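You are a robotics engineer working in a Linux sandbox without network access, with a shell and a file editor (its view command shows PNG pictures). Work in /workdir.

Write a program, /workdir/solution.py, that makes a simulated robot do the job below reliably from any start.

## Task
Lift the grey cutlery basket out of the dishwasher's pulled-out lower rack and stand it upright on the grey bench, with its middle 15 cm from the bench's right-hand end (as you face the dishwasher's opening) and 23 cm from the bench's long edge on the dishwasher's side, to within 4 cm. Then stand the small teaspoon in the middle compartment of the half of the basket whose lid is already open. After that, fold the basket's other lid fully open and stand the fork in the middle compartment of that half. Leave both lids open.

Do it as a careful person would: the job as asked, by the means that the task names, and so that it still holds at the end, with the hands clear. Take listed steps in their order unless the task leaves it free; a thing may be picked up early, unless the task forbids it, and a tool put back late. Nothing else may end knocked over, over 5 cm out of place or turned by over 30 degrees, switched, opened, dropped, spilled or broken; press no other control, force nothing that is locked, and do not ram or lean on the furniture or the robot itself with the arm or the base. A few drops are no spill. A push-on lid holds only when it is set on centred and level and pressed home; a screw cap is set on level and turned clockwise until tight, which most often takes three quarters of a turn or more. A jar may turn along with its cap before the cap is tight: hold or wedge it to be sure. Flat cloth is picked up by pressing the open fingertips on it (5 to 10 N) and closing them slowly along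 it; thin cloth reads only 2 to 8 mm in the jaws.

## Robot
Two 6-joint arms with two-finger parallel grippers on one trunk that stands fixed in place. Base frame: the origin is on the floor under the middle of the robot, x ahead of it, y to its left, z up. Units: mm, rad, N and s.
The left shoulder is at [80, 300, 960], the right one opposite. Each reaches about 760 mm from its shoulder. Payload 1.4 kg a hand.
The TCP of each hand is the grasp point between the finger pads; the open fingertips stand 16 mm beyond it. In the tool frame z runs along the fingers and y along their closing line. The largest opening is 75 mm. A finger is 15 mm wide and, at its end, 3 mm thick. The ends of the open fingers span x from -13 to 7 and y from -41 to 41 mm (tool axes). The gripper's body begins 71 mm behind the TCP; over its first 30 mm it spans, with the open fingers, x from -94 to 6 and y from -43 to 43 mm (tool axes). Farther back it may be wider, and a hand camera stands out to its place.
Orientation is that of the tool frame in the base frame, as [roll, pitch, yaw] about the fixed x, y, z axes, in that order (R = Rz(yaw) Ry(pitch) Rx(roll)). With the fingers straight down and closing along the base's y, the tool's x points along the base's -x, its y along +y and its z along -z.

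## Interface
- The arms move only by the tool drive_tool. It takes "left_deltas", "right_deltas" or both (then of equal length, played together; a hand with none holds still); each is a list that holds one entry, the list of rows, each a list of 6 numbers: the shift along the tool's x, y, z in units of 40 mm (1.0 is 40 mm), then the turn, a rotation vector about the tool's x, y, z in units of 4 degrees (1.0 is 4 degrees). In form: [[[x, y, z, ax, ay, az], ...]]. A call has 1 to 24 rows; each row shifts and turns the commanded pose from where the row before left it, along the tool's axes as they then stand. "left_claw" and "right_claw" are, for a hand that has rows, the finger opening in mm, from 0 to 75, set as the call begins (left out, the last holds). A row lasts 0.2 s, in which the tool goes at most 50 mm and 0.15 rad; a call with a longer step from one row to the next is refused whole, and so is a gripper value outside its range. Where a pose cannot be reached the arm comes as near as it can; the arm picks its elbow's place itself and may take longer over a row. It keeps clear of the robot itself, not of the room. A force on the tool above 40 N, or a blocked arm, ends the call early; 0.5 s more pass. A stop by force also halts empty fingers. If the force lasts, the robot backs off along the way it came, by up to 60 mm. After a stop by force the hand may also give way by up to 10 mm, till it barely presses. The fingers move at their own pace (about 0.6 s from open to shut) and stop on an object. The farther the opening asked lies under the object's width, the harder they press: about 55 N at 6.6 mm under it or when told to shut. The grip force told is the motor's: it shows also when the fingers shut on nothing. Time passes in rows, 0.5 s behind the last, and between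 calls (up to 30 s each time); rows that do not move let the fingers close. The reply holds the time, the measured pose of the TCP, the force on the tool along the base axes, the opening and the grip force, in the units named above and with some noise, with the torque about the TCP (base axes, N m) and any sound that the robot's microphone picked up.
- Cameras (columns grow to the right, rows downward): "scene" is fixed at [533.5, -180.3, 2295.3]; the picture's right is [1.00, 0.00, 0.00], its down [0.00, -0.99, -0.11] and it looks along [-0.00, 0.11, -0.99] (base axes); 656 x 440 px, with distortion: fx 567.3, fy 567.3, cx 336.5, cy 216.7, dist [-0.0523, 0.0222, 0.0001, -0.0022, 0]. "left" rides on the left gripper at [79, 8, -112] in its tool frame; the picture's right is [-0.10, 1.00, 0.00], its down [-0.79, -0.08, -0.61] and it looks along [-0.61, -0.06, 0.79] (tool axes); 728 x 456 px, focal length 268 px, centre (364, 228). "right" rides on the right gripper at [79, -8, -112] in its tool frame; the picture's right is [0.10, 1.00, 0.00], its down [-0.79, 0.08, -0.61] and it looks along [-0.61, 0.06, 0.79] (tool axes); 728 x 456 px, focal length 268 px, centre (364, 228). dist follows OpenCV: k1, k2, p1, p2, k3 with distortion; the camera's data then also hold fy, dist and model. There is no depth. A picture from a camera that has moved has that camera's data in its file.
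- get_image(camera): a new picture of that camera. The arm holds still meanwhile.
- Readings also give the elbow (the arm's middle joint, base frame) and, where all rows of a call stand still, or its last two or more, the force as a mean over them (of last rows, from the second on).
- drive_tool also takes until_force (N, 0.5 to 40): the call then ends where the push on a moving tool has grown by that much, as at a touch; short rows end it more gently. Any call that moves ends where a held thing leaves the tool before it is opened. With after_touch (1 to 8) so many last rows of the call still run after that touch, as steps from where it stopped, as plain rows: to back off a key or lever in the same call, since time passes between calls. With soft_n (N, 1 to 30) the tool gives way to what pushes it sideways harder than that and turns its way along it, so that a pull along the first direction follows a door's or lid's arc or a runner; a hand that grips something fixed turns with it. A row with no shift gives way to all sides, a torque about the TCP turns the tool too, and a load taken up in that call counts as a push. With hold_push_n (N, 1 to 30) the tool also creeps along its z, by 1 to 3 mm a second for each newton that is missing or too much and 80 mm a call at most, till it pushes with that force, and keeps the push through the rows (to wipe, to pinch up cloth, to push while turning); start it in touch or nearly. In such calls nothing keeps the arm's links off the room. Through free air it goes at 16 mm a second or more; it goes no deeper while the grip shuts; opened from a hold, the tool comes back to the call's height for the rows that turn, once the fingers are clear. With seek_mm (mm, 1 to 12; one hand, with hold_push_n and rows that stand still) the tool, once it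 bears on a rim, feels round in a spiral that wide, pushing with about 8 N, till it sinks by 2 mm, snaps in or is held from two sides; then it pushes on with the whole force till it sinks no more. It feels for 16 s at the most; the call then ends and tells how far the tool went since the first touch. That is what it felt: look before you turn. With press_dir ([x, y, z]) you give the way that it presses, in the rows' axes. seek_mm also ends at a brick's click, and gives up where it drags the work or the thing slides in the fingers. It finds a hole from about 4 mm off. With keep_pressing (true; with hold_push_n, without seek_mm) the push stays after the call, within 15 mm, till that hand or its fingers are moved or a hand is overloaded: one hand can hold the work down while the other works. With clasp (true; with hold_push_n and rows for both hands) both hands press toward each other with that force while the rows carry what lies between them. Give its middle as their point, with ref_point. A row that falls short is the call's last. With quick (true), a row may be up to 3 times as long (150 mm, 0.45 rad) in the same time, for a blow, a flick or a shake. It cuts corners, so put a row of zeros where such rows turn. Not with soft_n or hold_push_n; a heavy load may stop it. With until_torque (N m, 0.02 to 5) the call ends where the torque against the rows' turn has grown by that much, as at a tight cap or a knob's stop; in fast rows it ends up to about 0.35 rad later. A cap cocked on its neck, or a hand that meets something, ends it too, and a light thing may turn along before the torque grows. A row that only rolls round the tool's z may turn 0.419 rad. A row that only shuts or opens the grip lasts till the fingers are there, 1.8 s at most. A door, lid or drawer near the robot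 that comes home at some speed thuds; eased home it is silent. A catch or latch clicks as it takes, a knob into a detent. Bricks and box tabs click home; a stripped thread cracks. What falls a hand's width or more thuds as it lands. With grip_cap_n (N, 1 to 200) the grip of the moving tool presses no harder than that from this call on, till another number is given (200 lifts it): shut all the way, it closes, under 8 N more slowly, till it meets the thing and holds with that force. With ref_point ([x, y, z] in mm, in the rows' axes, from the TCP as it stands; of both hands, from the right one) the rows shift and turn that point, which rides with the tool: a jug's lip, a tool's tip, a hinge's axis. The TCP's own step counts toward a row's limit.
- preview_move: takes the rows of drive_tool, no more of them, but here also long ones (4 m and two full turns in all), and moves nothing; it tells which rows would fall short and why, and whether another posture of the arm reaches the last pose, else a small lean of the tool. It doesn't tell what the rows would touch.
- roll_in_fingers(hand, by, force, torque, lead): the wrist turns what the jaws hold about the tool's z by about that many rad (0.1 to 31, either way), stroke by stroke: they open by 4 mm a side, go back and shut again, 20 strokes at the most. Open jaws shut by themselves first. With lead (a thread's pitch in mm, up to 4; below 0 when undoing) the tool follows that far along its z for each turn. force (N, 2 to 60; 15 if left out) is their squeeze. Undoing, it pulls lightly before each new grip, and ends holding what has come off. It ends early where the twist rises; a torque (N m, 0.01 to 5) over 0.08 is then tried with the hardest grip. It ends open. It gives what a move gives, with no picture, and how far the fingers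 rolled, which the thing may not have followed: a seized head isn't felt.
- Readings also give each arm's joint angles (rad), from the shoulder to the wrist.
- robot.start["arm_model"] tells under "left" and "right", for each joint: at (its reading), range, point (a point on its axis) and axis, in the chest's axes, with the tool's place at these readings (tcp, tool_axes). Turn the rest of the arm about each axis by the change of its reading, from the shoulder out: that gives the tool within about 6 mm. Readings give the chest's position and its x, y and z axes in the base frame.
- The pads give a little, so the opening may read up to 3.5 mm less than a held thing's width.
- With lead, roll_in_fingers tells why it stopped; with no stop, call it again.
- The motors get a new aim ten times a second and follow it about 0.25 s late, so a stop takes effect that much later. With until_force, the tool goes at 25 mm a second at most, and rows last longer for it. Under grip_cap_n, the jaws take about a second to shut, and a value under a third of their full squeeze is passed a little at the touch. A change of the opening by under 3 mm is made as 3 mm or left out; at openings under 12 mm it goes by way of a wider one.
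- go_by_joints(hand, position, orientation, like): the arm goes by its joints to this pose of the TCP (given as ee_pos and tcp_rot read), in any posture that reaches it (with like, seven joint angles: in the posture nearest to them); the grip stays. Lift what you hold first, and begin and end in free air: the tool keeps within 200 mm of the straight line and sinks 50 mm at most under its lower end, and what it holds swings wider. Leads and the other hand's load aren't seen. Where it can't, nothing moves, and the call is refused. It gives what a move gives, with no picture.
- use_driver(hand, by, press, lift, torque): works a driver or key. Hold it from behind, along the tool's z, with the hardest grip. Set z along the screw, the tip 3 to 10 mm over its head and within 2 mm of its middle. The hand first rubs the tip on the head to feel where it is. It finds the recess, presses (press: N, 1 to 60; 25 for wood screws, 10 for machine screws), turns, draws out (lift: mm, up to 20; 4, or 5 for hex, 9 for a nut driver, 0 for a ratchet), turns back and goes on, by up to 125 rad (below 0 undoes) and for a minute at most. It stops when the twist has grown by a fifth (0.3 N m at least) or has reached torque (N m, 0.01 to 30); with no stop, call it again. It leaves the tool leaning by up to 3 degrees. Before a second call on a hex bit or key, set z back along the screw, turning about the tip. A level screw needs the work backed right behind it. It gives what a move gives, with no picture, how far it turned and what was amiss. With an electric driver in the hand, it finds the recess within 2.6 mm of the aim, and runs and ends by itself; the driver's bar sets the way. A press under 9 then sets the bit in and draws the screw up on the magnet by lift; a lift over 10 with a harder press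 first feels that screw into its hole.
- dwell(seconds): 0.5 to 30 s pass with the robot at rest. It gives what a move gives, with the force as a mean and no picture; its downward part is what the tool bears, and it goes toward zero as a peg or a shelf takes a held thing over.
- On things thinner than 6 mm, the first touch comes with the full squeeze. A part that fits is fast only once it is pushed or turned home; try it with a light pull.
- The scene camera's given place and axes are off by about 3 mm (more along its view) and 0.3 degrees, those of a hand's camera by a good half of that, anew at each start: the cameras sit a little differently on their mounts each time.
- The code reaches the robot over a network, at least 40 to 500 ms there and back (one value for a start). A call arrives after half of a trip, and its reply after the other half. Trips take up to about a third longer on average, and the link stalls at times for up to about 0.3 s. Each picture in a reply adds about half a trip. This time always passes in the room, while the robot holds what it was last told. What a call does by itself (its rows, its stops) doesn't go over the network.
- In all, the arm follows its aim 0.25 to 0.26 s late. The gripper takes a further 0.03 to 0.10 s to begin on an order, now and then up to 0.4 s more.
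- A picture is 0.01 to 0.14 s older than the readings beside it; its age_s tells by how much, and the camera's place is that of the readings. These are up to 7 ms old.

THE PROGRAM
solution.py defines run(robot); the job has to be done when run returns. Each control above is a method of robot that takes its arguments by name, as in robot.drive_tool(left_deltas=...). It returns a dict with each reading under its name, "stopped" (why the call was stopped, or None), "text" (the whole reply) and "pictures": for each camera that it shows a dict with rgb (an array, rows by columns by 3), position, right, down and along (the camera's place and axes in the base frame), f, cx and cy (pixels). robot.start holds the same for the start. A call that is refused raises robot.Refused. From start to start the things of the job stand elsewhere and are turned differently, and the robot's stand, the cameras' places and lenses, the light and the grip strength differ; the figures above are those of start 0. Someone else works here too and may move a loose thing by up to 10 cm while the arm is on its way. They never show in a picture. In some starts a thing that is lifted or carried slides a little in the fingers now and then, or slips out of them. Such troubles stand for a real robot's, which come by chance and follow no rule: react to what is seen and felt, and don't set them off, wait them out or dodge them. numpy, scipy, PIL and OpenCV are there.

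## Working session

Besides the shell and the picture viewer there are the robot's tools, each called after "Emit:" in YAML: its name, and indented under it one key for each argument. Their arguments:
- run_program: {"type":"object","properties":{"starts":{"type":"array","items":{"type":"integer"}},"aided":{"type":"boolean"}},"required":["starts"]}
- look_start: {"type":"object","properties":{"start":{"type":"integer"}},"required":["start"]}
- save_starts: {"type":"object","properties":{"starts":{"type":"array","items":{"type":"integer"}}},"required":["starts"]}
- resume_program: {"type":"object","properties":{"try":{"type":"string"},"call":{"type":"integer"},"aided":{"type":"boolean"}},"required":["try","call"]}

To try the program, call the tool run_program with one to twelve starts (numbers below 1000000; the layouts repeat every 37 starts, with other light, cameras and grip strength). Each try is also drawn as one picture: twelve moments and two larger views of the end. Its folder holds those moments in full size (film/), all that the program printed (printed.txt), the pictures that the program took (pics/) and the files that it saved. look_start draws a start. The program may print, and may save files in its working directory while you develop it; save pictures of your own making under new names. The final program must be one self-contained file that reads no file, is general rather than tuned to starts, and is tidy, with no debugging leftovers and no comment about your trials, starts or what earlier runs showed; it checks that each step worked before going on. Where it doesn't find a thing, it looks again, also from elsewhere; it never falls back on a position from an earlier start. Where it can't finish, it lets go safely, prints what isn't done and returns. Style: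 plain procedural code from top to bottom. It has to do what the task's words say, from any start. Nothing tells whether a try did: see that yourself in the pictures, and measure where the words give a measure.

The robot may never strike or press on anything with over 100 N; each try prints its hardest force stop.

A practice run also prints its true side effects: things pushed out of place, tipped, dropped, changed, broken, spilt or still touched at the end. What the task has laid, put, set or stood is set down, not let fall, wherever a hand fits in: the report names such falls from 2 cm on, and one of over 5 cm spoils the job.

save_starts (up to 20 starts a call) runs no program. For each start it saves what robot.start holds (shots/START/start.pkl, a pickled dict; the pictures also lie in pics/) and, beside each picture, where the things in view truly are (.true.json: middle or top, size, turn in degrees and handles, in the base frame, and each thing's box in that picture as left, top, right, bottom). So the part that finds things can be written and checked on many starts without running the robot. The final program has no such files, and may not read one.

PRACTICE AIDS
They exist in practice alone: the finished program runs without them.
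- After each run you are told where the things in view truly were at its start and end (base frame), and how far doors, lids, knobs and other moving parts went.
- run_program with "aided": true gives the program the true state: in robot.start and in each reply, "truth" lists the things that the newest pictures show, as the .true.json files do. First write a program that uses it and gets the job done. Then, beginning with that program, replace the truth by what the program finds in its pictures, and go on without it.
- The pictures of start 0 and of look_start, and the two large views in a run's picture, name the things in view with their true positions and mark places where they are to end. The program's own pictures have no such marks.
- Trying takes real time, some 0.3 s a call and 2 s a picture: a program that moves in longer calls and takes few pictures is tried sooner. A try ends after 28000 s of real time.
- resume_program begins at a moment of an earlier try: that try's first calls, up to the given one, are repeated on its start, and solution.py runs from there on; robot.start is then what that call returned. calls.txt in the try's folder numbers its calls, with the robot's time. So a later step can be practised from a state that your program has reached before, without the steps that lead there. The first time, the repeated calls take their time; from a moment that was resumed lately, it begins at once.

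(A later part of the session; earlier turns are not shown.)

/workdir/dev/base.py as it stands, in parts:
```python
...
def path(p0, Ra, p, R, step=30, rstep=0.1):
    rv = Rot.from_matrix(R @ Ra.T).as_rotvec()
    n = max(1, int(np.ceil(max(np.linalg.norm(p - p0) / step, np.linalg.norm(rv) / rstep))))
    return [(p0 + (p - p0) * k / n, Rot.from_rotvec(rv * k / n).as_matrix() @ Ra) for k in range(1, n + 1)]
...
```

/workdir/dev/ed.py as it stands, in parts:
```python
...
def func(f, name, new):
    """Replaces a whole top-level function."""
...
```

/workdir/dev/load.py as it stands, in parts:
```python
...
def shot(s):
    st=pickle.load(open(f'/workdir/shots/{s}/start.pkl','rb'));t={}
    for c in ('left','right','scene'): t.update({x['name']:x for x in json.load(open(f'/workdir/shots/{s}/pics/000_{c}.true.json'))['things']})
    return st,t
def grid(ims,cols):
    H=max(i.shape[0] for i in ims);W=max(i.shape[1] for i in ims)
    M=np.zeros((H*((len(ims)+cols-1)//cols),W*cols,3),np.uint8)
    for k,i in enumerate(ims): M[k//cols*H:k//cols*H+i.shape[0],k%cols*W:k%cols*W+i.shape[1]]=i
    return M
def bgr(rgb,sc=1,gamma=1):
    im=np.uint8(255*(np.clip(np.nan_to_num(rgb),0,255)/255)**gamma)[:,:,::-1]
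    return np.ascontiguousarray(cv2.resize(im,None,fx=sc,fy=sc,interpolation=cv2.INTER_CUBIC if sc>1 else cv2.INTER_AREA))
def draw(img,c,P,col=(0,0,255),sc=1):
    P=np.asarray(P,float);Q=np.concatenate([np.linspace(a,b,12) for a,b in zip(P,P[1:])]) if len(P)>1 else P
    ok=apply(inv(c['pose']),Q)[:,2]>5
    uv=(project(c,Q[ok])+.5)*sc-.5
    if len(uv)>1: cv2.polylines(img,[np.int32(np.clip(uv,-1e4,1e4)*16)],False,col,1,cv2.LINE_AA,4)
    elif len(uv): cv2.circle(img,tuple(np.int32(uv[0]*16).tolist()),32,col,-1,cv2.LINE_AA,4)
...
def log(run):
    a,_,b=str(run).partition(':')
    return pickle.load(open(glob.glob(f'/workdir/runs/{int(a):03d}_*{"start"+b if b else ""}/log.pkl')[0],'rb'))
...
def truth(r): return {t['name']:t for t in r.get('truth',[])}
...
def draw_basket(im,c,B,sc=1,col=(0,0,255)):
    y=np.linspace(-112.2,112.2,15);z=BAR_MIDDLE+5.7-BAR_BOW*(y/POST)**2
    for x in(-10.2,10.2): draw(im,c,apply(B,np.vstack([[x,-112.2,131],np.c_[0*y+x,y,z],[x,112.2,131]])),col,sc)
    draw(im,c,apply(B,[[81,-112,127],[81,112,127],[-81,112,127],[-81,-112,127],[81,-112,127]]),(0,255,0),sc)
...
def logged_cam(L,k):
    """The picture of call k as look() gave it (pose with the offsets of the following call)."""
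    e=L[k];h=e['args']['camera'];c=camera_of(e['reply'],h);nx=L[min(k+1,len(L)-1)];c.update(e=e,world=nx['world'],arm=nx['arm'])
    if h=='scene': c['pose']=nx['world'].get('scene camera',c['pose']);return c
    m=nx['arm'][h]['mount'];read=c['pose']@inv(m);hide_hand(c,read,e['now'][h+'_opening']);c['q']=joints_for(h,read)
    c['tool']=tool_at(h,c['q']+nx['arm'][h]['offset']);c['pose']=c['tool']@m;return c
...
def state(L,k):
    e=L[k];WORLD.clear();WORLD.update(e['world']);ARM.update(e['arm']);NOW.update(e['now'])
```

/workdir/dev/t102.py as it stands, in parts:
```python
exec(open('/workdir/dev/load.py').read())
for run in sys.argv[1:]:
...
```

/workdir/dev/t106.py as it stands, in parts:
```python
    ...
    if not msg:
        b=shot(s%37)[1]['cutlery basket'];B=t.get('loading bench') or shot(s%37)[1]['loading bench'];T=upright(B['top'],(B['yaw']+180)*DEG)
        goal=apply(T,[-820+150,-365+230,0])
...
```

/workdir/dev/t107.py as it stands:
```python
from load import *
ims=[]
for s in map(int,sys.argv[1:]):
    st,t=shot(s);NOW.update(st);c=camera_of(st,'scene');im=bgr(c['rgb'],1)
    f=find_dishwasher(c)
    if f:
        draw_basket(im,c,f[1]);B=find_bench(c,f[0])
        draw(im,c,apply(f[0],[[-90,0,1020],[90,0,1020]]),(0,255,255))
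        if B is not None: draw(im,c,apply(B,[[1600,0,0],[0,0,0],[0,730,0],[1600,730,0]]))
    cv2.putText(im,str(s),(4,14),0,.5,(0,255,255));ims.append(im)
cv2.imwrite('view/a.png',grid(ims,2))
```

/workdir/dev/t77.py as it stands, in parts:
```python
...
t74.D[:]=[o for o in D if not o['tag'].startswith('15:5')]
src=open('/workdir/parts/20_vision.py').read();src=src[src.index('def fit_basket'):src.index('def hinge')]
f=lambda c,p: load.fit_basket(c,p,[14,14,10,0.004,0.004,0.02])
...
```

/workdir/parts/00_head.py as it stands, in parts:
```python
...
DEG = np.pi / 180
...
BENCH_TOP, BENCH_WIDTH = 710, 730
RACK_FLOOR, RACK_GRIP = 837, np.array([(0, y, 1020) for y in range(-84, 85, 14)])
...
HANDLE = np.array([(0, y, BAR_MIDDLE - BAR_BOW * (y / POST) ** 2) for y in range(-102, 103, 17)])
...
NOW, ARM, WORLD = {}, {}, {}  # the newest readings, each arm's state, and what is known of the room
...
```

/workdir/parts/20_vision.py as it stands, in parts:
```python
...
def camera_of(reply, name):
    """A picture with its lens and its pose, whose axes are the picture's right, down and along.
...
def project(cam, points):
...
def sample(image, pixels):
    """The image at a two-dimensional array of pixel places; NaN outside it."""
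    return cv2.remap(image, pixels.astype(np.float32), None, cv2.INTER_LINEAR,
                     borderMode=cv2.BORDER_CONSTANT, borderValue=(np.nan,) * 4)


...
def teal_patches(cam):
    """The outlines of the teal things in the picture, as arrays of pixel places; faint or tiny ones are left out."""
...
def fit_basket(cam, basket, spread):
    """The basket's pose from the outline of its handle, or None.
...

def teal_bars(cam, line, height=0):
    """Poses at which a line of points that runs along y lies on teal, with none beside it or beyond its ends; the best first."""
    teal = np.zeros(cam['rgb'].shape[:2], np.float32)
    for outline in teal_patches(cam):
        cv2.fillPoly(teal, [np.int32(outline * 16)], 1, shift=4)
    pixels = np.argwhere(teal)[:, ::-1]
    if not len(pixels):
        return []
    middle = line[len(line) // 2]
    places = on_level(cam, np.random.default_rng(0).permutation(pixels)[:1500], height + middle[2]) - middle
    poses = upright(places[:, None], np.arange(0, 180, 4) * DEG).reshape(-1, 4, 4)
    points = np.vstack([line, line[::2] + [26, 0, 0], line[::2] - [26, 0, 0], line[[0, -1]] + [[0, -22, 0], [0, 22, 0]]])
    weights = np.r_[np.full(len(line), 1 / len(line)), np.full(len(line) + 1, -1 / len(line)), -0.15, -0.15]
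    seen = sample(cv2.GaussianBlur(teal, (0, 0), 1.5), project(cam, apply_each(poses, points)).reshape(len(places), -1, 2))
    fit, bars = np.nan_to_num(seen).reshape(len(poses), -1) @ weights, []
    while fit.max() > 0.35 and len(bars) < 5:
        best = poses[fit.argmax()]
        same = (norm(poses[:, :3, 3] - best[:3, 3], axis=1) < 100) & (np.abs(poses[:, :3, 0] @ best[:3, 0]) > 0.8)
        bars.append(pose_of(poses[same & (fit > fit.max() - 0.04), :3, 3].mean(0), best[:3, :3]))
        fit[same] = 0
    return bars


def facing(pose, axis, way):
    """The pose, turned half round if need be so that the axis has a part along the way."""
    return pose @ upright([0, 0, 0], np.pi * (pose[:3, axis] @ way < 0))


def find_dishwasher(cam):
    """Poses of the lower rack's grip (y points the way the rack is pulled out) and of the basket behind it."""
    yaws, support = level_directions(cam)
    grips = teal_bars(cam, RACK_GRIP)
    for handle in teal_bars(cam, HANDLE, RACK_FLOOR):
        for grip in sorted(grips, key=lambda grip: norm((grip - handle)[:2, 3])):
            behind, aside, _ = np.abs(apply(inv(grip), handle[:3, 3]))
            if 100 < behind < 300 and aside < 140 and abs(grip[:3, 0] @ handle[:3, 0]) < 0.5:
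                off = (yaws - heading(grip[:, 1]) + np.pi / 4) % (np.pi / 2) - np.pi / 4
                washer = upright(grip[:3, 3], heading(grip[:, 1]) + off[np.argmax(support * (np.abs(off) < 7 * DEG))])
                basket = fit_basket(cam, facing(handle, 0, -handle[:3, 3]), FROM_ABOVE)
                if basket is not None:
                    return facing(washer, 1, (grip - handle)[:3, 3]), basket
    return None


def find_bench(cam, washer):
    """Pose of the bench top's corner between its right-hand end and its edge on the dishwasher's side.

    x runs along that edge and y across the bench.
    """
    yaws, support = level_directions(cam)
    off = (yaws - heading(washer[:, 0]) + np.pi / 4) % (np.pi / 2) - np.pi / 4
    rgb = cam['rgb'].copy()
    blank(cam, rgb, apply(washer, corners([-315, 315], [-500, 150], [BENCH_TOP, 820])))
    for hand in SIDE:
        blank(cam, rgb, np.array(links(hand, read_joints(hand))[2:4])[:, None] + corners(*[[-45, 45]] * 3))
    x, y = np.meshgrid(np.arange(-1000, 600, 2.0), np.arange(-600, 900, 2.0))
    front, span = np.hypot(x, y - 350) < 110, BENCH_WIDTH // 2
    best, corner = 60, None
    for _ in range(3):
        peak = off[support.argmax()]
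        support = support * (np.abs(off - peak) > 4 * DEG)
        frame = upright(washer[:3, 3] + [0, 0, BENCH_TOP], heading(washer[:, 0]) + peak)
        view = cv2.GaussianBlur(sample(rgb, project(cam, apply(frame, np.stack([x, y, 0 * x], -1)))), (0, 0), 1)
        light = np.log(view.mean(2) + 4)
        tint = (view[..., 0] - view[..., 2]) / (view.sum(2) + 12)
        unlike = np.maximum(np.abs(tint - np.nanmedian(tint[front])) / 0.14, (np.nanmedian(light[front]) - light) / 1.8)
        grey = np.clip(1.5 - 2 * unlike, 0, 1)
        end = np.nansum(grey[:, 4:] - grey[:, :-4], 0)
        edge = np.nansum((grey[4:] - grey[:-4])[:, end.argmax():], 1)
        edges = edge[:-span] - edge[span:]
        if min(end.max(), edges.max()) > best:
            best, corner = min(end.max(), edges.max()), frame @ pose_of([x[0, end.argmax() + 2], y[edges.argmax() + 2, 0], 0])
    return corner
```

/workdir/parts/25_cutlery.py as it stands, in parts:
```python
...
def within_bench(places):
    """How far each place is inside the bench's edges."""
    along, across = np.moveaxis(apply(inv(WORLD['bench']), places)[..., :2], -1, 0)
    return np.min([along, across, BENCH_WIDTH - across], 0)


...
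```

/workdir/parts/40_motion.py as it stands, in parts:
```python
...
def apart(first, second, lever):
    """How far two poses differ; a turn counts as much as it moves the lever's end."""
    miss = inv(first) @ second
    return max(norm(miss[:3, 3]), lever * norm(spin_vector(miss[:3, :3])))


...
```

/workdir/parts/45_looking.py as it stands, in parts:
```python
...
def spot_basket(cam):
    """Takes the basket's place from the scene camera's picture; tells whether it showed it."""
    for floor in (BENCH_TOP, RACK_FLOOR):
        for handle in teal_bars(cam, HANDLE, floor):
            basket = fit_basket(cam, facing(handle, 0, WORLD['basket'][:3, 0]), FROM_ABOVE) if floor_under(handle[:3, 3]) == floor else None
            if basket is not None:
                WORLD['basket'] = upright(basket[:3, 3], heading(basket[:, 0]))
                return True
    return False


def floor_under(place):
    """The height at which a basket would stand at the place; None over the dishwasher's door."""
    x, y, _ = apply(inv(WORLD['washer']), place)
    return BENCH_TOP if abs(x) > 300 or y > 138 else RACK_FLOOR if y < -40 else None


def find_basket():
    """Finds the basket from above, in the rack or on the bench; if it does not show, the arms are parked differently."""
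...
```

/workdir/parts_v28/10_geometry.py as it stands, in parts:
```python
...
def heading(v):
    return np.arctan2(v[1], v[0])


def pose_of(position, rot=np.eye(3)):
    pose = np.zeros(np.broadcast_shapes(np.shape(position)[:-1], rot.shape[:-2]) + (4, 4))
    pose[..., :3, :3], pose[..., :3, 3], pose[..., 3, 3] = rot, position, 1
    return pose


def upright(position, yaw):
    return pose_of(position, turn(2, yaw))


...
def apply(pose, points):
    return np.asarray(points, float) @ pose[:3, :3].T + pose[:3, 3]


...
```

```bash
cd /workdir && export OMP_NUM_THREADS=1 OPENBLAS_NUM_THREADS=1 && cat dev/load.py && python3 dev/t107.py 1186 1045
```

```text
"""Loads the parts into one namespace, for offline tests."""
import glob,pickle,json,sys,time
for f in sorted(glob.glob('/workdir/parts/[0-9]*.py')): exec(compile(open(f).read(),f,'exec'))
np.set_printoptions(precision=1,suppress=True,linewidth=170)
def shot(s):
    st=pickle.load(open(f'/workdir/shots/{s}/start.pkl','rb'));t={}
    for c in ('left','right','scene'): t.update({x['name']:x for x in json.load(open(f'/workdir/shots/{s}/pics/000_{c}.true.json'))['things']})
    return st,t
def grid(ims,cols):
    H=max(i.shape[0] for i in ims);W=max(i.shape[1] for i in ims)
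    M=np.zeros((H*((len(ims)+cols-1)//cols),W*cols,3),np.uint8)
    for k,i in enumerate(ims): M[k//cols*H:k//cols*H+i.shape[0],k%cols*W:k%cols*W+i.shape[1]]=i
    return M
def bgr(rgb,sc=1,gamma=1):
    im=np.uint8(255*(np.clip(np.nan_to_num(rgb),0,255)/255)**gamma)[:,:,::-1]
    return np.ascontiguousarray(cv2.resize(im,None,fx=sc,fy=sc,interpolation=cv2.INTER_CUBIC if sc>1 else cv2.INTER_AREA))
def draw(img,c,P,col=(0,0,255),sc=1):
    P=np.asarray(P,float);Q=np.concatenate([np.linspace(a,b,12) for a,b in zip(P,P[1:])]) if len(P)>1 else P
    ok=apply(inv(c['pose']),Q)[:,2]>5
    uv=(project(c,Q[ok])+.5)*sc-.5
    if len(uv)>1: cv2.polylines(img,[np.int32(np.clip(uv,-1e4,1e4)*16)],False,col,1,cv2.LINE_AA,4)
    elif len(uv): cv2.circle(img,tuple(np.int32(uv[0]*16).tolist()),32,col,-1,cv2.LINE_AA,4)
def ticks(im,x0,y0,res,step=20):
    im=np.ascontiguousarray(im)
    for x in range(int(np.ceil(x0/step)*step),int(x0+im.shape[1]*res),step):
        cv2.putText(im,str(x),(int((x-x0)/res),10),0,.35,(0,255,255))
        for y in range(int(np.ceil(y0/step)*step),int(y0+im.shape[0]*res),step):
            cv2.drawMarker(im,(int((x-x0)/res),int((y-y0)/res)),(0,0,255),cv2.MARKER_CROSS,5);cv2.putText(im,str(y),(0,int((y-y0)/res)),0,.35,(0,255,255))
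    return im
def wrapd(a): return (a+180)%360-180
def log(run):
    a,_,b=str(run).partition(':')
    return pickle.load(open(glob.glob(f'/workdir/runs/{int(a):03d}_*{"start"+b if b else ""}/log.pkl')[0],'rb'))
def shots_of(run):
    st,L=log(run);out=[]
    for e in L:
        if e['call']=='get_image':
            n=e['args']['camera'];c=camera_of(e['reply'],n);c.update(name=n,e=e)
            if n!='scene': NOW.update(e['now']);c['q']=read_joints(n);c['read']=read_pose(n)
            out.append(c)
    return out
def truth(r): return {t['name']:t for t in r.get('truth',[])}
def dots(im,c,P,col=(0,0,255),sc=1):
    for uv in project(c,P): cv2.circle(im,tuple(np.int32(np.clip(((uv+.5)*sc-.5)*16,-3e4,3e4)).tolist()),12,col,-1,cv2.LINE_AA,4)
def draw_basket(im,c,B,sc=1,col=(0,0,255)):
    y=np.linspace(-112.2,112.2,15);z=BAR_MIDDLE+5.7-BAR_BOW*(y/POST)**2
    for x in(-10.2,10.2): draw(im,c,apply(B,np.vstack([[x,-112.2,131],np.c_[0*y+x,y,z],[x,112.2,131]])),col,sc)
    draw(im,c,apply(B,[[81,-112,127],[81,112,127],[-81,112,127],[-81,-112,127],[81,-112,127]]),(0,255,0),sc)
class Replay:
    """Feeds logged pictures to look()."""
    def __init__(s): s.e=None
    def get_image(s,camera): return s.e['reply']
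def replay_looks(run):
    st,L=log(run);R=Replay();NOW.update(st);WORLD.update(robot=R,lying={},standing={})
    c=camera_of(st,'scene');WORLD['washer'],WORLD['basket']=find_dishwasher(c);WORLD['bench']=find_bench(c,WORLD['washer']);WORLD['lids']={1:0,-1:LID_OPEN}
    for h in SIDE: ARM[h]=dict(offset=np.zeros(6),claw=75,load=NO_LOAD,sightings=[],mount=inv(read_pose(h))@camera_of(st,h)['pose'])
    for e in L:
        if e['call']=='get_image' and e['args']['camera']!='scene':
            R.e=e;NOW.update(e['now']);h=e['args']['camera'];c=look(h);c.update(name=h,e=e);yield c
def logged_cam(L,k):
    """The picture of call k as look() gave it (pose with the offsets of the following call)."""
    e=L[k];h=e['args']['camera'];c=camera_of(e['reply'],h);nx=L[min(k+1,len(L)-1)];c.update(e=e,world=nx['world'],arm=nx['arm'])
    if h=='scene': c['pose']=nx['world'].get('scene camera',c['pose']);return c
    m=nx['arm'][h]['mount'];read=c['pose']@inv(m);hide_hand(c,read,e['now'][h+'_opening']);c['q']=joints_for(h,read)
    c['tool']=tool_at(h,c['q']+nx['arm'][h]['offset']);c['pose']=c['tool']@m;return c
def all_cams(run):
    st,L=log(run);return [logged_cam(L,k) for k,e in enumerate(L) if e['call']=='get_image']
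def limits(hand,P,boxes,claw,load=NO_LOAD,n=4):
    q=joints_to_reach(hand,P)[None];c,r=arm_balls(hand,q+ARM[hand]['offset'],claw,load);nh=len(hand_balls(claw));out=[]
    G=np.array([box_distance((boxes[0][k:k+1],boxes[1][k:k+1]),c)[0]-r for k in range(len(boxes[0]))])
    for k in np.argsort(G.min(1))[:n]:
        b=G[k].argmin();nm='hand%s'%hand_balls(claw)[b].round() if b<nh else 'load' if b<nh+len(load) else 'limb%d'%(b-nh-len(load))
        out.append('%.0f %s~box%s'%(G[k,b],nm,(2*boxes[1][k]).round()))
    return ' | '.join(out)+' joints %.0f'%(joint_room(q)[0]/DEG)
def state(L,k):
    e=L[k];WORLD.clear();WORLD.update(e['world']);ARM.update(e['arm']);NOW.update(e['now'])
```

View /workdir/view/a.png

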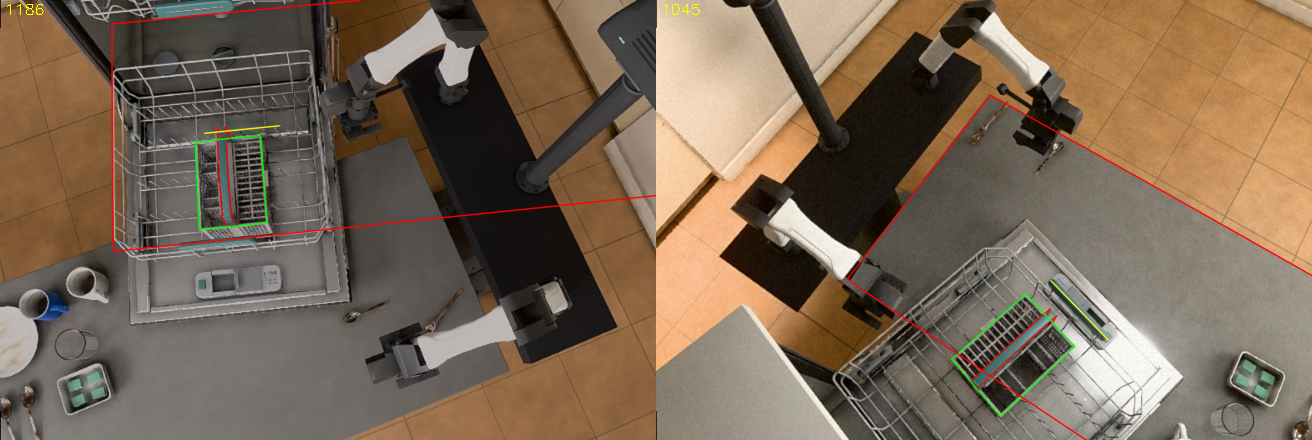

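```bash
cd /workdir && export OMP_NUM_THREADS=1 OPENBLAS_NUM_THREADS=1 && cat > dev/t109.py <<'E'
from load import *
s=int(sys.argv[1]);st,t=shot(s);NOW.update(st);c=camera_of(st,'scene');im=bgr(c['rgb'],2)
for o in teal_patches(c): cv2.polylines(im,[np.int32((o+.5)*2)],True,(0,0,255))
for g in teal_bars(c,RACK_GRIP): print('grip',g[:3,3],heading(g[:,0])/DEG);draw(im,c,apply(g,RACK_GRIP),(0,255,255),2)
for g in teal_bars(c,HANDLE,RACK_FLOOR): print('handle',g[:3,3],heading(g[:,0])/DEG);draw(im,c,apply(g,HANDLE),(255,0,255),2)
cv2.imwrite('view/a.png',im)
E
python3 dev/t109.py 1186
```

```text
grip [766.5 -94.7   0. ] 76.0
grip [ 707.8 -213.     0. ] 172.0
grip [ 677.7 -306.4    0. ] 156.0
grip [ 633.  -692.4    0. ] 68.0
grip [ 624.3 -334.6    0. ] 76.0
handle [ 695.5 -237.5  837. ] 164.0
handle [758.6 -86.1 837. ] 72.0
handle [ 641.2 -671.9  837. ] 72.0
handle [ 716.2 -132.3  837. ] 176.0
handle [ 646.6 -339.   837. ] 148.0
```

View /workdir/view/a.png

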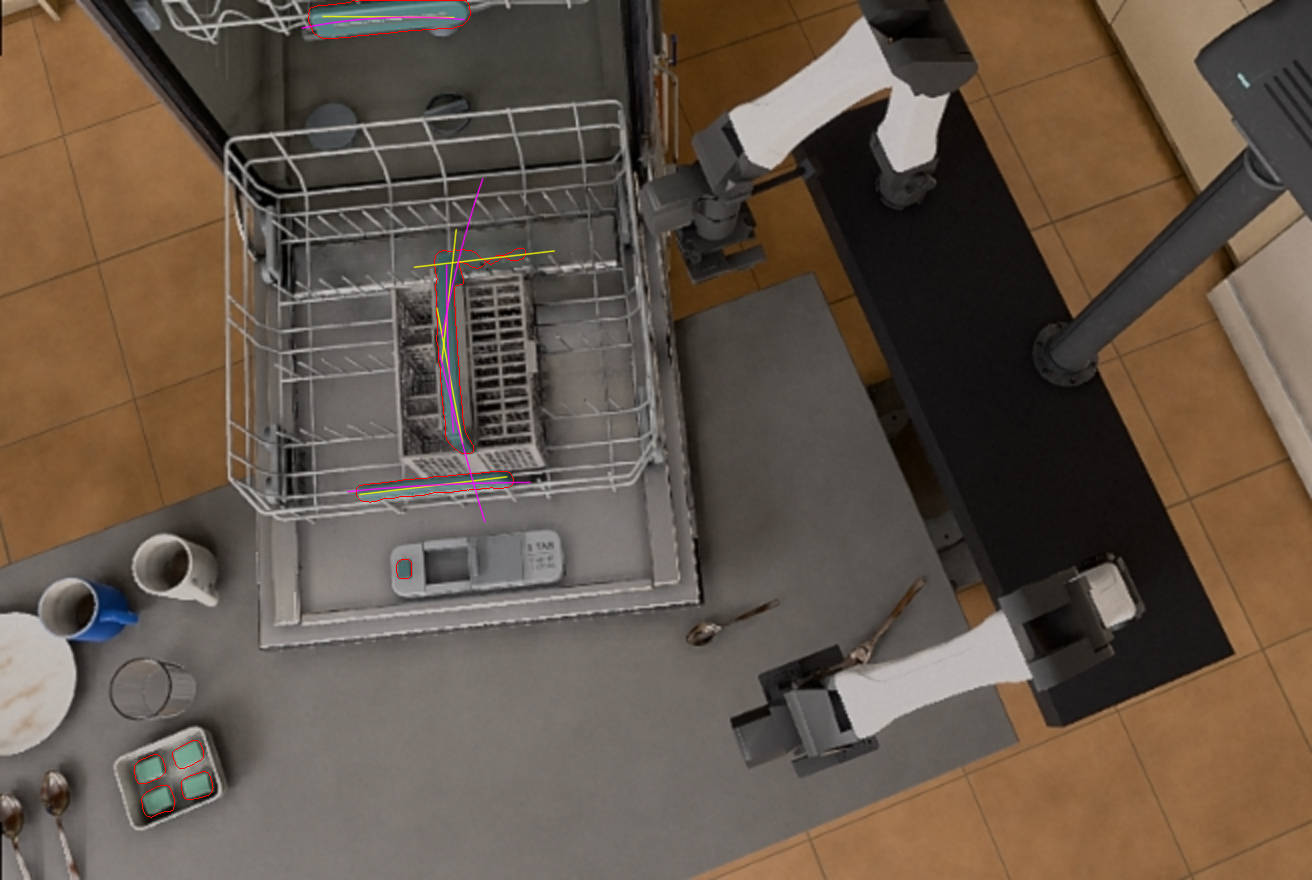

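```bash
cd /workdir && export OMP_NUM_THREADS=1 OPENBLAS_NUM_THREADS=1 && cat > dev/t110.py <<'E'
from load import *
import os,inspect
src=open('/workdir/parts/20_vision.py').read();a=src.index('def teal_bars');b=src.index('def facing')
exec(src[a:b].replace('def teal_bars','def tb').replace('bars.append(pose_of(','bars.append((fit.max(),pose_of(').replace('best[:3, :3]))','best[:3, :3])))'))
todo=sorted(map(int,os.listdir('shots')))[int(sys.argv[1])::2]
for s in todo:
    st,t=shot(s);c=camera_of(st,'scene');b=shot(s%37)[1]['cutlery basket'];T=upright(b['centre'],(b['yaw']+180)*DEG)
    out=[]
    for f,g in tb(c,RACK_GRIP):
        p=apply(inv(T),g[:3,3])[:2]
        if abs(g[:3,1]@T[:3,0])>0.8 and 90<abs(p[1])<310: out.append('%s %.2f %s'%('T' if norm(p-[31,162])<30 else 'F',f,p.round()))
    print(s,*out,flush=True)
E
(python3 dev/t110.py 0 > /tmp/g0.txt &  python3 dev/t110.py 1 > /tmp/g1.txt; wait); cat /tmp/g0.txt /tmp/g1.txt | grep -o 'T [0-9.]*' | sort | head -8; grep -h F /tmp/g0.txt /tmp/g1.txt; grep -hv T /tmp/g0.txt /tmp/g1.txt
```

```text
T 0.67
T 0.93
T 0.93
T 0.94
T 0.94
T 0.94
T 0.94
T 0.94
2 T 0.98 [ 37. 160.] F 0.41 [-141. -107.]
26 T 0.98 [ 41. 165.] F 0.43 [ -26. -297.]
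1004 T 0.99 [ 31. 165.] F 0.46 [ -43. -166.]
1032 T 0.99 [ 30. 166.] F 0.55 [-121. -162.]
1034 T 0.99 [ 34. 162.] F 0.62 [-147. -108.]
1082 T 0.97 [ 27. 159.] F 0.48 [  -2. -185.]
1101 T 0.99 [ 34. 170.] F 0.36 [-182. -297.]
1113 T 0.98 [ 37. 159.] F 0.44 [-148. -174.]
1121 T 0.98 [ 29. 159.] F 0.35 [ -51. -223.]
1135 T 0.98 [ 28. 160.] F 0.39 [ -50. -218.]
1147 T 0.98 [ 35. 160.] F 0.48 [-169. -114.]
1149 T 0.98 [ 37. 161.] F 0.57 [-170. -109.]
1161 T 1.00 [ 30. 161.] F 0.44 [ -45. -164.]
1181 T 0.98 [ 30. 161.] F 0.35 [ -52. -182.]
19 T 0.96 [ 43. 160.] F 0.58 [-140. -171.]
31 T 1.00 [ 28. 161.] F 0.60 [ -38. -169.]
1041 T 0.96 [ 28. 162.] F 0.47 [ -45. -165.]
1057 T 0.99 [ 24. 159.] F 0.36 [ -37. -235.]
1067 T 0.98 [ 28. 159.] F 0.42 [ -39. -180.]
1091 T 0.98 [ 29. 156.] F 0.49 [ -45. -170.]
1110 T 0.99 [ 29. 158.] F 0.56 [ -21. -169.]
1116 T 0.97 [ 27. 165.] F 0.48 [-174. -104.]
1128 T 0.97 [ 25. 164.] F 0.50 [ -49. -309.]
1156 T 0.96 [ 34. 148.] F 0.36 [418. 292.]
1186 T 0.98 [ 31. 155.] F 0.43 [ -44. -114.]
```

```bash
cd /workdir && export OMP_NUM_THREADS=1 OPENBLAS_NUM_THREADS=1 && python3 - <<'E'
import sys;sys.path.insert(0,'/workdir/dev');from ed import *
sub('20',"""    grips = teal_bars(cam, RACK_GRIP)
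    for handle in teal_bars(cam, HANDLE, RACK_FLOOR):
        for grip in sorted(grips, key=lambda grip: norm((grip - handle)[:2, 3])):
""","""    grips = teal_bars(cam, RACK_GRIP)
    for handle in teal_bars(cam, HANDLE, RACK_FLOOR):
        for grip in grips:
""")
E
(python3 dev/t106.py a > /tmp/a.txt 2>&1 &  python3 dev/t106.py b > /tmp/b.txt 2>&1; wait); cat /tmp/a.txt /tmp/b.txt | wc -l; grep -h -E 'BAD|FAIL|Warn|Error' /tmp/a.txt /tmp/b.txt; grep -h '^1186' /tmp/a.txt /tmp/b.txt
```

```text
239
1002 3 [ 137. -147. 1884.] 567 BAD basket [ 0.2 -0.2] yaw 0.3 goal [ 8.  -9.9] rel [ 7.8 -9.7] benchyaw -0.1 washer [ 31.9 159. ] -0.1 1.8s
/workdir/parts/20_vision.py:259: RuntimeWarning: All-NaN slice encountered
1186 2 [ 603.  239. 2278.] 567 basket [ 1.5 -2.8] yaw -0.1 goal [ 4.8 -7.3] rel [ 3.3 -4.5] benchyaw -0.1 washer [ 33.  157.9] 0.0 2.0s
```

```bash
cd /workdir && export OMP_NUM_THREADS=1 OPENBLAS_NUM_THREADS=1 && python3 - <<'E'
import sys;sys.path.insert(0,'/workdir/dev');from ed import *
sub('20',"""    front, span = np.hypot(x, y - 350) < 110, BENCH_WIDTH // 2
    best, corner = 60, None
""","""    span, best, corner = BENCH_WIDTH // 2, 60, None
""")
sub('20',"""        view = cv2.GaussianBlur(sample(rgb, project(cam, apply(frame, np.stack([x, y, 0 * x], -1)))), (0, 0), 1)
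""","""        places = apply(frame, np.stack([x, y, 0 * x], -1))
        front = norm(places - apply(washer, [0, 350, BENCH_TOP]), axis=2) < 110
        view = cv2.GaussianBlur(sample(rgb, project(cam, places)), (0, 0), 1)
""")
E
(python3 dev/t106.py a > /tmp/a.txt 2>&1 &  python3 dev/t106.py b > /tmp/b.txt 2>&1; wait); cat /tmp/a.txt /tmp/b.txt | wc -l; grep -h -E 'BAD|FAIL|Warn|Error' /tmp/a.txt /tmp/b.txt
cat > dev/t111.py <<'E'
from load import *
# spot_basket on logged scene pictures
for run in sys.argv[1:]:
    st,L=log(run);out=[]
    for k,e in enumerate(L):
        if e['call']=='get_image' and e['args']['camera']=='scene' and 'find_basket' in e['where']:
            state(L,k);c=logged_cam(L,k);ok=spot_basket(c);b=truth(e['reply']).get('cutlery basket')
            old=L[min(k+1,len(L)-1)]['world']['basket']
            out.append('%s%s'%('' if ok else 'MISS',(WORLD['basket']-old)[:3,3].round()))
    print(run,*out,flush=True)
E
python3 dev/t111.py 29:38 29:39 29:40 29:41 29:43 29:44 29:47 29:48 29:50 29:59 29:97
```

```text
239
1002 3 [ 137. -147. 1884.] 567 BAD basket [ 0.2 -0.2] yaw 0.3 goal [ 8.  -9.9] rel [ 7.8 -9.7] benchyaw -0.1 washer [ 31.9 159. ] -0.1 2.0s
/workdir/parts/20_vision.py:260: RuntimeWarning: All-NaN slice encountered
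1168 21 [ 667.   91. 1887.] 567 FAIL False bench 0.9s
29:38 [ 0. -0. -0.] [ 0. -0. -0.] [ 0. -0. -0.] [ 0. -0. -0.] [ 0. -0. -0.] [ 0. -0. -0.] [-0.  0.  0.] [ 0. -0. -0.] [-0.  0.  0.] [ 0. -0. -0.] [ 0. -0. -0.] [-0.  0.  0.] [ 4. -5. -2.]
29:39 [ 0. -0. -0.] [ 0. -0.  0.] [ 0.  0. -0.] [ 0. -0.  0.] [-0.  0. -0.] [ 0. -0.  0.] [ 0. -0. -0.] [ 0. -0.  0.] [ 0. -0. -0.] [ 0. -0. -0.] [ 0. -0.  0.] [ 0. -0.  0.] [-0.  0. -0.] [ 0. -0.  0.] [-0.  0. -0.] [11. -1.  3.]
29:40 [ 0. -0. -0.] [-0.  0. -0.] [-0.  0. -0.] [-0.  0. -0.] [-0.  0. -0.] [-0.  0. -0.] [-0.  0. -0.] [-0.  0. -0.] [-0.  0. -0.] [-0.  0. -0.] [-0.  0. -0.] [ 1.  2. -5.]
29:41 [ 0. -0. -0.] [-0.  0. -0.] [-0.  0. -0.] [-0.  0. -0.] [ 0.  0. -0.] [-0.  0.  0.] [-0.  0. -0.] [-0.  0.  0.] [-0.  0. -0.] [ 0. -0.  0.] [0. 0. 0.] [-0.  0.  0.] [ 2.  2. -3.]
29:43 [ 0. -0. -0.] [ 0. -0. -0.] [ 0. -0. -0.] [ 0. -0. -0.] [ 0.  0. -0.] [-0. -0. -0.] [ 0.  0. -0.] [ 0. -0. -0.] [ 0. -0. -0.] [-0. -0. -0.] [ 0. -0. -0.] [ 0. -0. -0.] [ 0. -0. -0.] [ 0. -0. -0.] [ 0.  0. -0.] [ 0. -0. -0.] [4. 2. 2.]
29:44 [ 0. -0. -0.] [ 0. -0.  0.] [ 0. -0.  0.] [ 0. -0.  0.] [ 1. -0.  0.] [ 0. -0.  0.] [ 0. -0.  0.] [ 0. -0.  0.] [ 0. -0.  0.] [ 0. -0. -0.] [ 3. -5. -3.]
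29:47 [ 0.  0. -0.] [ 0. -0. -0.] [ 0. -0. -0.] [ 0. -0.  0.] [-0.  0. -0.] [ 0. -0. -0.] [ 0.  0. -0.] [ 0. -0. -0.] [ 0.  0. -0.] [ 0. -0. -0.] [-0. -0. -0.] [-1. -4.  3.]
29:48 [  -8. -425.   -0.] [ 0. -0. -0.] [ 0. -0. -0.] [ 0. -0. -0.] [ 0. -0. -0.] [ 0. -0. -0.] [ 0. -0. -0.] [ 0. -0. -0.] [ 0. -0. -0.] [ 0.  0. -0.] [ 0. -0. -0.] [ 0. -0. -0.] [ 0. -0. -0.] [0. 1. 3.]
29:50 [ -28. -411.   -0.] [ 0. -0. -0.] [ 0. -0. -0.] [ 0. -0. -0.] [ 0.  0. -0.] [-0. -0. -0.] [ 0.  0. -0.] [-0. -0. -0.] [ 0.  0. -0.] [ 0.  0. -0.] [ 0. -0. -0.] [ 0.  0. -0.] [ 7. -3.  1.]
29:59 [-0. -0. -0.] [-0. -0.  0.] [-0. -0. -0.] [ 0. -0. -0.] [ 0. -0. -0.] [ 0. -0. -0.] [ 0. -0. -0.] [-0. -0. -0.] [ 0. -0. -0.] [ 0. -0. -0.] [-0. -0. -0.] [ 0. -0. -0.] [ 0. -0. -0.] [ 0. -0. -0.] [-0. -0. -0.] [-0. -0. -0.] [ 0. -0. -0.]
29:97 [ 0. -0. -0.] [-0.  0. -0.] [ 0. -0. -0.] [-0. -0. -0.] [-0. -0. -0.] [ 0.  0. -0.] [ 0. -0. -0.] [ 0. -0. -0.] [ 0. -0. -0.]
```

```bash
cd /workdir && export OMP_NUM_THREADS=1 OPENBLAS_NUM_THREADS=1 && cat > dev/t112.py <<'E'
from load import *
ims=[]
for run in ('29:48','29:50'):
    st,L=log(run)
    k=[k for k,e in enumerate(L) if e['call']=='get_image' and e['args']['camera']=='scene' and 'find_basket' in e['where']][0]
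    state(L,k);c=logged_cam(L,k);ok=spot_basket(c);im=bgr(c['rgb']);draw_basket(im,c,WORLD['basket']);ims.append(im);print(fit_basket.info[:3],apply(inv(WORLD['washer']),WORLD['basket'][:3,3]))
st,t=shot(1168);c=camera_of(st,'scene');im=bgr(c['rgb']);f=find_dishwasher(c)
draw(im,c,apply(f[0],[[-110,240,710],[110,240,710],[110,460,710],[-110,460,710],[-110,240,710]]))
draw(im,c,apply(f[0],[[-315,150,710],[315,150,710],[315,-500,710],[-315,-500,710],[-315,150,710]]),(0,255,0));ims.append(im)
cv2.imwrite('view/a.png',grid(ims,2))
E
python3 dev/t112.py
```

```text
(np.float64(0.591304347826087), np.float64(0.022275531039195228), 16) [  68.8 -573.9  837. ]
(np.float64(0.5507246376811594), np.float64(0.1472644201809267), 22) [  47.8 -567.2  837. ]
```

View /workdir/view/a.png

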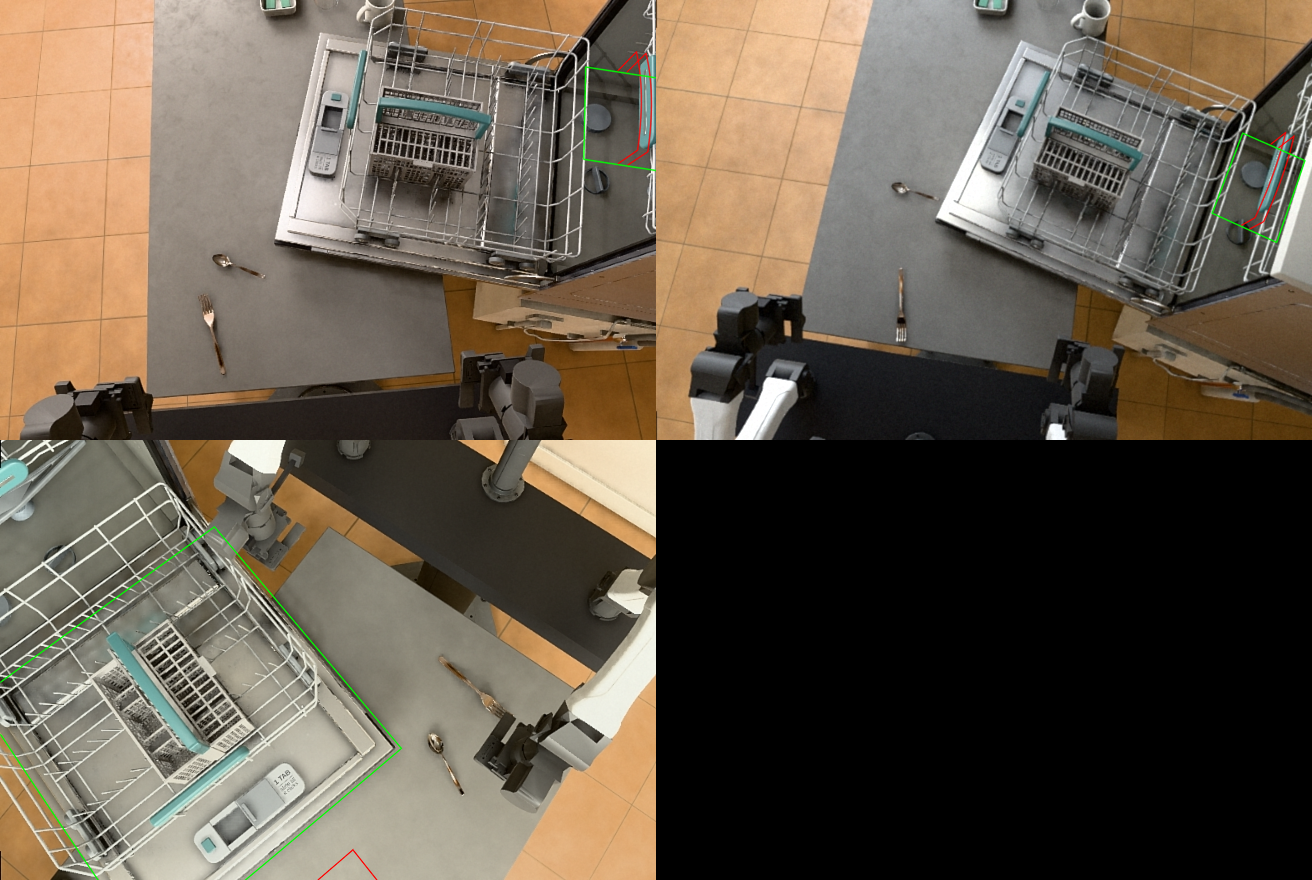

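```bash
cd /workdir && export OMP_NUM_THREADS=1 OPENBLAS_NUM_THREADS=1 && python3 - <<'E'
import sys;sys.path.insert(0,'/workdir/dev');from ed import *
sub('20',"""        front = norm(places - apply(washer, [0, 350, BENCH_TOP]), axis=2) < 110
""","""        front = (np.abs(apply(inv(washer), places)[..., :2] - [0, 260]) < [350, 80]).all(2)
""")
func('45','floor_under','''def floor_under(place):
    """The height at which a basket would stand at the place: in the lower rack or on the open bench, else None."""
    x, y, _ = apply(inv(WORLD['washer']), place)
    if abs(x) < 300 and y < 138:
        return RACK_FLOOR if -400 < y < -40 else None
    return BENCH_TOP if within_bench(place) > 0 else None
''')
E
(python3 dev/t106.py a > /tmp/a.txt 2>&1 &  python3 dev/t106.py b > /tmp/b.txt 2>&1; wait); cat /tmp/a.txt /tmp/b.txt | wc -l; grep -h -E 'BAD|FAIL|Warn|Error' /tmp/a.txt /tmp/b.txt
cat > dev/t113.py <<'E'
from load import *
import os
# spot_basket on the start pictures
for s in sorted(map(int,os.listdir('shots')))[int(sys.argv[1])::2]:
    st,t=shot(s);cam=camera_of(st,'scene');WORLD.clear();NOW.update(st)
    w,b=find_dishwasher(cam);WORLD.update(washer=w,basket=b,bench=find_bench(cam,w))
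    ok=spot_basket(cam);print(s,'ok' if ok and apart(b,WORLD['basket'],100)<5 else 'BAD',flush=True)
E
(python3 dev/t113.py 0 > /tmp/a2.txt 2>&1 &  python3 dev/t113.py 1 > /tmp/b2.txt 2>&1; wait); cat /tmp/a2.txt /tmp/b2.txt | grep -c ok; cat /tmp/a2.txt /tmp/b2.txt | grep -v ok
```

```text
237
28 28 [ 167. -213. 1902.] 540 BAD basket [ 1.7 -0.6] yaw 0.6 goal [  6.7 -12.4] rel [  5.  -11.8] benchyaw 0.3 washer [ 32.1 161.7] 0.3 1.9s
1002 3 [ 137. -147. 1884.] 567 BAD basket [ 0.2 -0.2] yaw 0.3 goal [ 8.  -9.9] rel [ 7.8 -9.7] benchyaw -0.1 washer [ 31.9 159. ] -0.1 1.9s
237
```

```bash
cd /workdir && cat runs/029_start97/printed.txt | cut -c1-190 | tail -75; ls runs/029_start97
```

```text
find teaspoon [ 375.8 -404.6  710. ] [('teaspoon', np.float64(0.11), array([ 364., -302.]))]
find teaspoon [  86.  -368.2  710. ] [('fork', np.float64(0.18), array([ 166., -495.]))]
find teaspoon [ 166.4 -494.6  717. ] [('teaspoon', np.float64(0.21), array([ 105., -433.])), ('fork', np.float64(0.13), array([ 195., -466.])), ('teaspoon', np.float64(0.09), array([ 276., -
find teaspoon [ 105.5 -432.7  716.3] [('fork', np.float64(0.19), array([  80., -443.])), ('teaspoon', np.float64(0.14), array([ 126., -459.])), ('fork', np.float64(0.13), array([ 160., -438.
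find teaspoon [ 248.1 -531.4  710. ] [('fork', np.float64(0.16), array([ 197., -458.])), ('teaspoon', np.float64(0.14), array([ 109., -472.])), ('teaspoon', np.float64(0.13), array([ 153., -
Setback: the teaspoon is not to be seen on the bench
   at call 369 t 895.6 ['stand_piece']
find teaspoon [402.4 -78.9 710. ] [('teaspoon', np.float64(0.22), array([406., -10.])), ('teaspoon', np.float64(0.11), array([463.,  74.])), ('teaspoon', np.float64(0.09), array([ 264., -161
find teaspoon [406.3  -9.9 718.8] [('fork', np.float64(0.33), array([416.,   8.])), ('teaspoon', np.float64(0.09), array([383.,  33.])), ('fork', np.float64(0.09), array([451.,  97.]))]
find teaspoon [450.7  97.4 710. ] [('teaspoon', np.float64(0.23), array([420.,  16.]))]
find teaspoon [ 348.6 -107.5  710. ] [('fork', np.float64(0.22), array([415.,  16.])), ('teaspoon', np.float64(0.12), array([ 236., -170.]))]
find teaspoon [ 236.3 -170.   709.8] []
find teaspoon [ 510.6 -270.7  710. ] [('teaspoon', np.float64(0.18), array([ 351., -391.]))]
find teaspoon [ 351.2 -391.   719.3] [('teaspoon', np.float64(0.09), array([ 384., -344.]))]
find teaspoon [469.2  12.3 710. ] [('fork', np.float64(0.44), array([421.,  13.])), ('teaspoon', np.float64(0.12), array([386.,  31.]))]
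find teaspoon [386.2  30.9 711.6] [('fork', np.float64(0.3), array([416.,   9.])), ('fork', np.float64(0.12), array([449.,  94.])), ('teaspoon', np.float64(0.09), array([381.,  27.]))]
find teaspoon [ 631.3 -150.9  710. ] []
find teaspoon [ 213.8 -241.4  710. ] [('fork', np.float64(0.11), array([ 375., -107.])), ('teaspoon', np.float64(0.08), array([ 204., -145.]))]
find teaspoon [  86.  -368.2  710. ] [('fork', np.float64(0.18), array([ 204., -463.]))]
find teaspoon [ 204.2 -463.3  718. ] [('teaspoon', np.float64(0.24), array([ 187., -350.])), ('fork', np.float64(0.14), array([ 170., -432.])), ('teaspoon', np.float64(0.11), array([ 139., -
find teaspoon [ 187.4 -349.8  710.3] [('teaspoon', np.float64(0.17), array([ 164., -434.]))]
Setback: the teaspoon is not to be seen on the bench
   at call 410 t 1045.9 ['stand_piece']
find teaspoon [ 358.5 -368.9  710. ] []
find teaspoon [419.1  12.4 710. ] [('fork', np.float64(0.28), array([414.,   6.])), ('teaspoon', np.float64(0.08), array([383.,  27.]))]
find teaspoon [401.8 -81.6 710. ] [('fork', np.float64(0.27), array([414.,  16.]))]
find teaspoon [ 348.6 -107.5  710. ] [('teaspoon', np.float64(0.21), array([411.,   4.]))]
find teaspoon [ 510.6 -270.7  710. ] [('fork', np.float64(0.1), array([ 362., -273.])), ('teaspoon', np.float64(0.09), array([402., -86.]))]
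find teaspoon [469.2  12.3 710. ] [('fork', np.float64(0.48), array([420.,  13.])), ('fork', np.float64(0.11), array([384.,  22.]))]
find teaspoon [ 631.3 -150.9  710. ] []
find teaspoon [ 213.8 -241.4  710. ] [('fork', np.float64(0.14), array([ 276., -123.]))]
find teaspoon [ 275.9 -122.9  690.5] [('fork', np.float64(0.18), array([415.,  12.])), ('fork', np.float64(0.13), array([375., -96.]))]
find teaspoon [  86.  -368.2  710. ] [('fork', np.float64(0.17), array([ 141., -503.])), ('fork', np.float64(0.16), array([ 177., -479.]))]
find teaspoon [ 141.3 -502.7  699.6] [('fork', np.float64(0.19), array([ 174., -442.])), ('teaspoon', np.float64(0.19), array([ 105., -431.])), ('fork', np.float64(0.11), array([ 115., -478.
find teaspoon [ 105.2 -431.   718.7] [('fork', np.float64(0.22), array([ 176., -443.])), ('fork', np.float64(0.16), array([  73., -446.])), ('teaspoon', np.float64(0.14), array([ 127., -460.
find teaspoon [ 248.1 -531.4  710. ] [('teaspoon', np.float64(0.21), array([ 178., -350.])), ('fork', np.float64(0.18), array([ 121., -424.])), ('fork', np.float64(0.13), array([ 105., -470.
find teaspoon [ 177.7 -350.4  708.5] [('fork', np.float64(0.21), array([ 185., -407.]))]
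Setback: the teaspoon is not to be seen on the bench
   at call 451 t 1185.3 ['stand_piece']
find teaspoon [403.4 -77.2 710. ] [('fork', np.float64(0.24), array([414.,  16.])), ('teaspoon', np.float64(0.11), array([396., -78.]))]
find teaspoon [414.4  15.6 707.3] [('fork', np.float64(0.31), array([419.,  12.]))]
find teaspoon [ 249.6 -162.1  710. ] [('teaspoon', np.float64(0.17), array([406., -17.])), ('fork', np.float64(0.1), array([354., -94.])), ('fork', np.float64(0.09), array([ 180., -160.]))]
find teaspoon [ 348.6 -107.5  710. ] [('fork', np.float64(0.34), array([414.,  12.]))]
find teaspoon [ 510.6 -270.7  710. ] [('fork', np.float64(0.11), array([ 377., -354.]))]
find teaspoon [ 377.3 -354.   711.4] [('teaspoon', np.float64(0.09), array([ 379., -373.]))]
find teaspoon [469.2  12.3 710. ] [('fork', np.float64(0.42), array([419.,  12.])), ('fork', np.float64(0.11), array([380.,  14.]))]
find teaspoon [ 631.3 -150.9  710. ] []
find teaspoon [ 213.8 -241.4  710. ] [('fork', np.float64(0.13), array([365., -98.])), ('fork', np.float64(0.1), array([ 226., -133.])), ('fork', np.float64(0.09), array([ 326., -109.]))]
find teaspoon [ 375.8 -404.6  710. ] [('teaspoon', np.float64(0.11), array([ 260., -422.]))]
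find teaspoon [  86.  -368.2  710. ] [('fork', np.float64(0.17), array([ 122., -486.]))]
find teaspoon [ 122.3 -485.8  710.8] [('fork', np.float64(0.17), array([  93., -432.])), ('fork', np.float64(0.14), array([ 188., -418.])), ('fork', np.float64(0.09), array([ 123., -438.])),
find teaspoon [  93.1 -431.8  718.4] [('fork', np.float64(0.16), array([ 175., -439.])), ('fork', np.float64(0.12), array([ 188., -463.])), ('fork', np.float64(0.11), array([ 104., -479.]))]
find teaspoon [ 174.9 -438.6  716.2] [('fork', np.float64(0.15), array([  83., -446.])), ('fork', np.float64(0.11), array([ 184., -424.])), ('fork', np.float64(0.09), array([ 216., -446.]))]
Setback: the teaspoon is not to be seen on the bench
   at call 494 t 1332.5 ['stand_piece']
Traceback (most recent call last):
  File "solution.py", line 1750, in run
    try: _run(_Spy(robot))
         ~~~~^^^^^^^^^^^^^
  File "solution.py", line 1718, in run
    while steps and attempt(*steps[0][1:]):
                    ~~~~~~~^^^^^^^^^^^^^^^
  File "solution.py", line 1699, in attempt
    _note(trouble)  #D
    ~~~~~^^^^^^^^^
  File "solution.py", line 1747, in _note
    if not isinstance(trouble, (Setback, WORLD['robot'].Refused)) or _SEEN.count(_SEEN[-1]) >= 5: raise trouble
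                                                                                                  ^^^^^^^^^^^^^
  File "solution.py", line 1695, in attempt
    step(*args)
    ~~~~^^^^^^^
  File "solution.py", line 1639, in stand_piece
    raise Setback('the %s is not to be seen on the bench' % name)
<run_path>.Setback: the teaspoon is not to be seen on the bench

calls.txt
film
film.png
log.pkl
pics
printed.txt
solution.py
```

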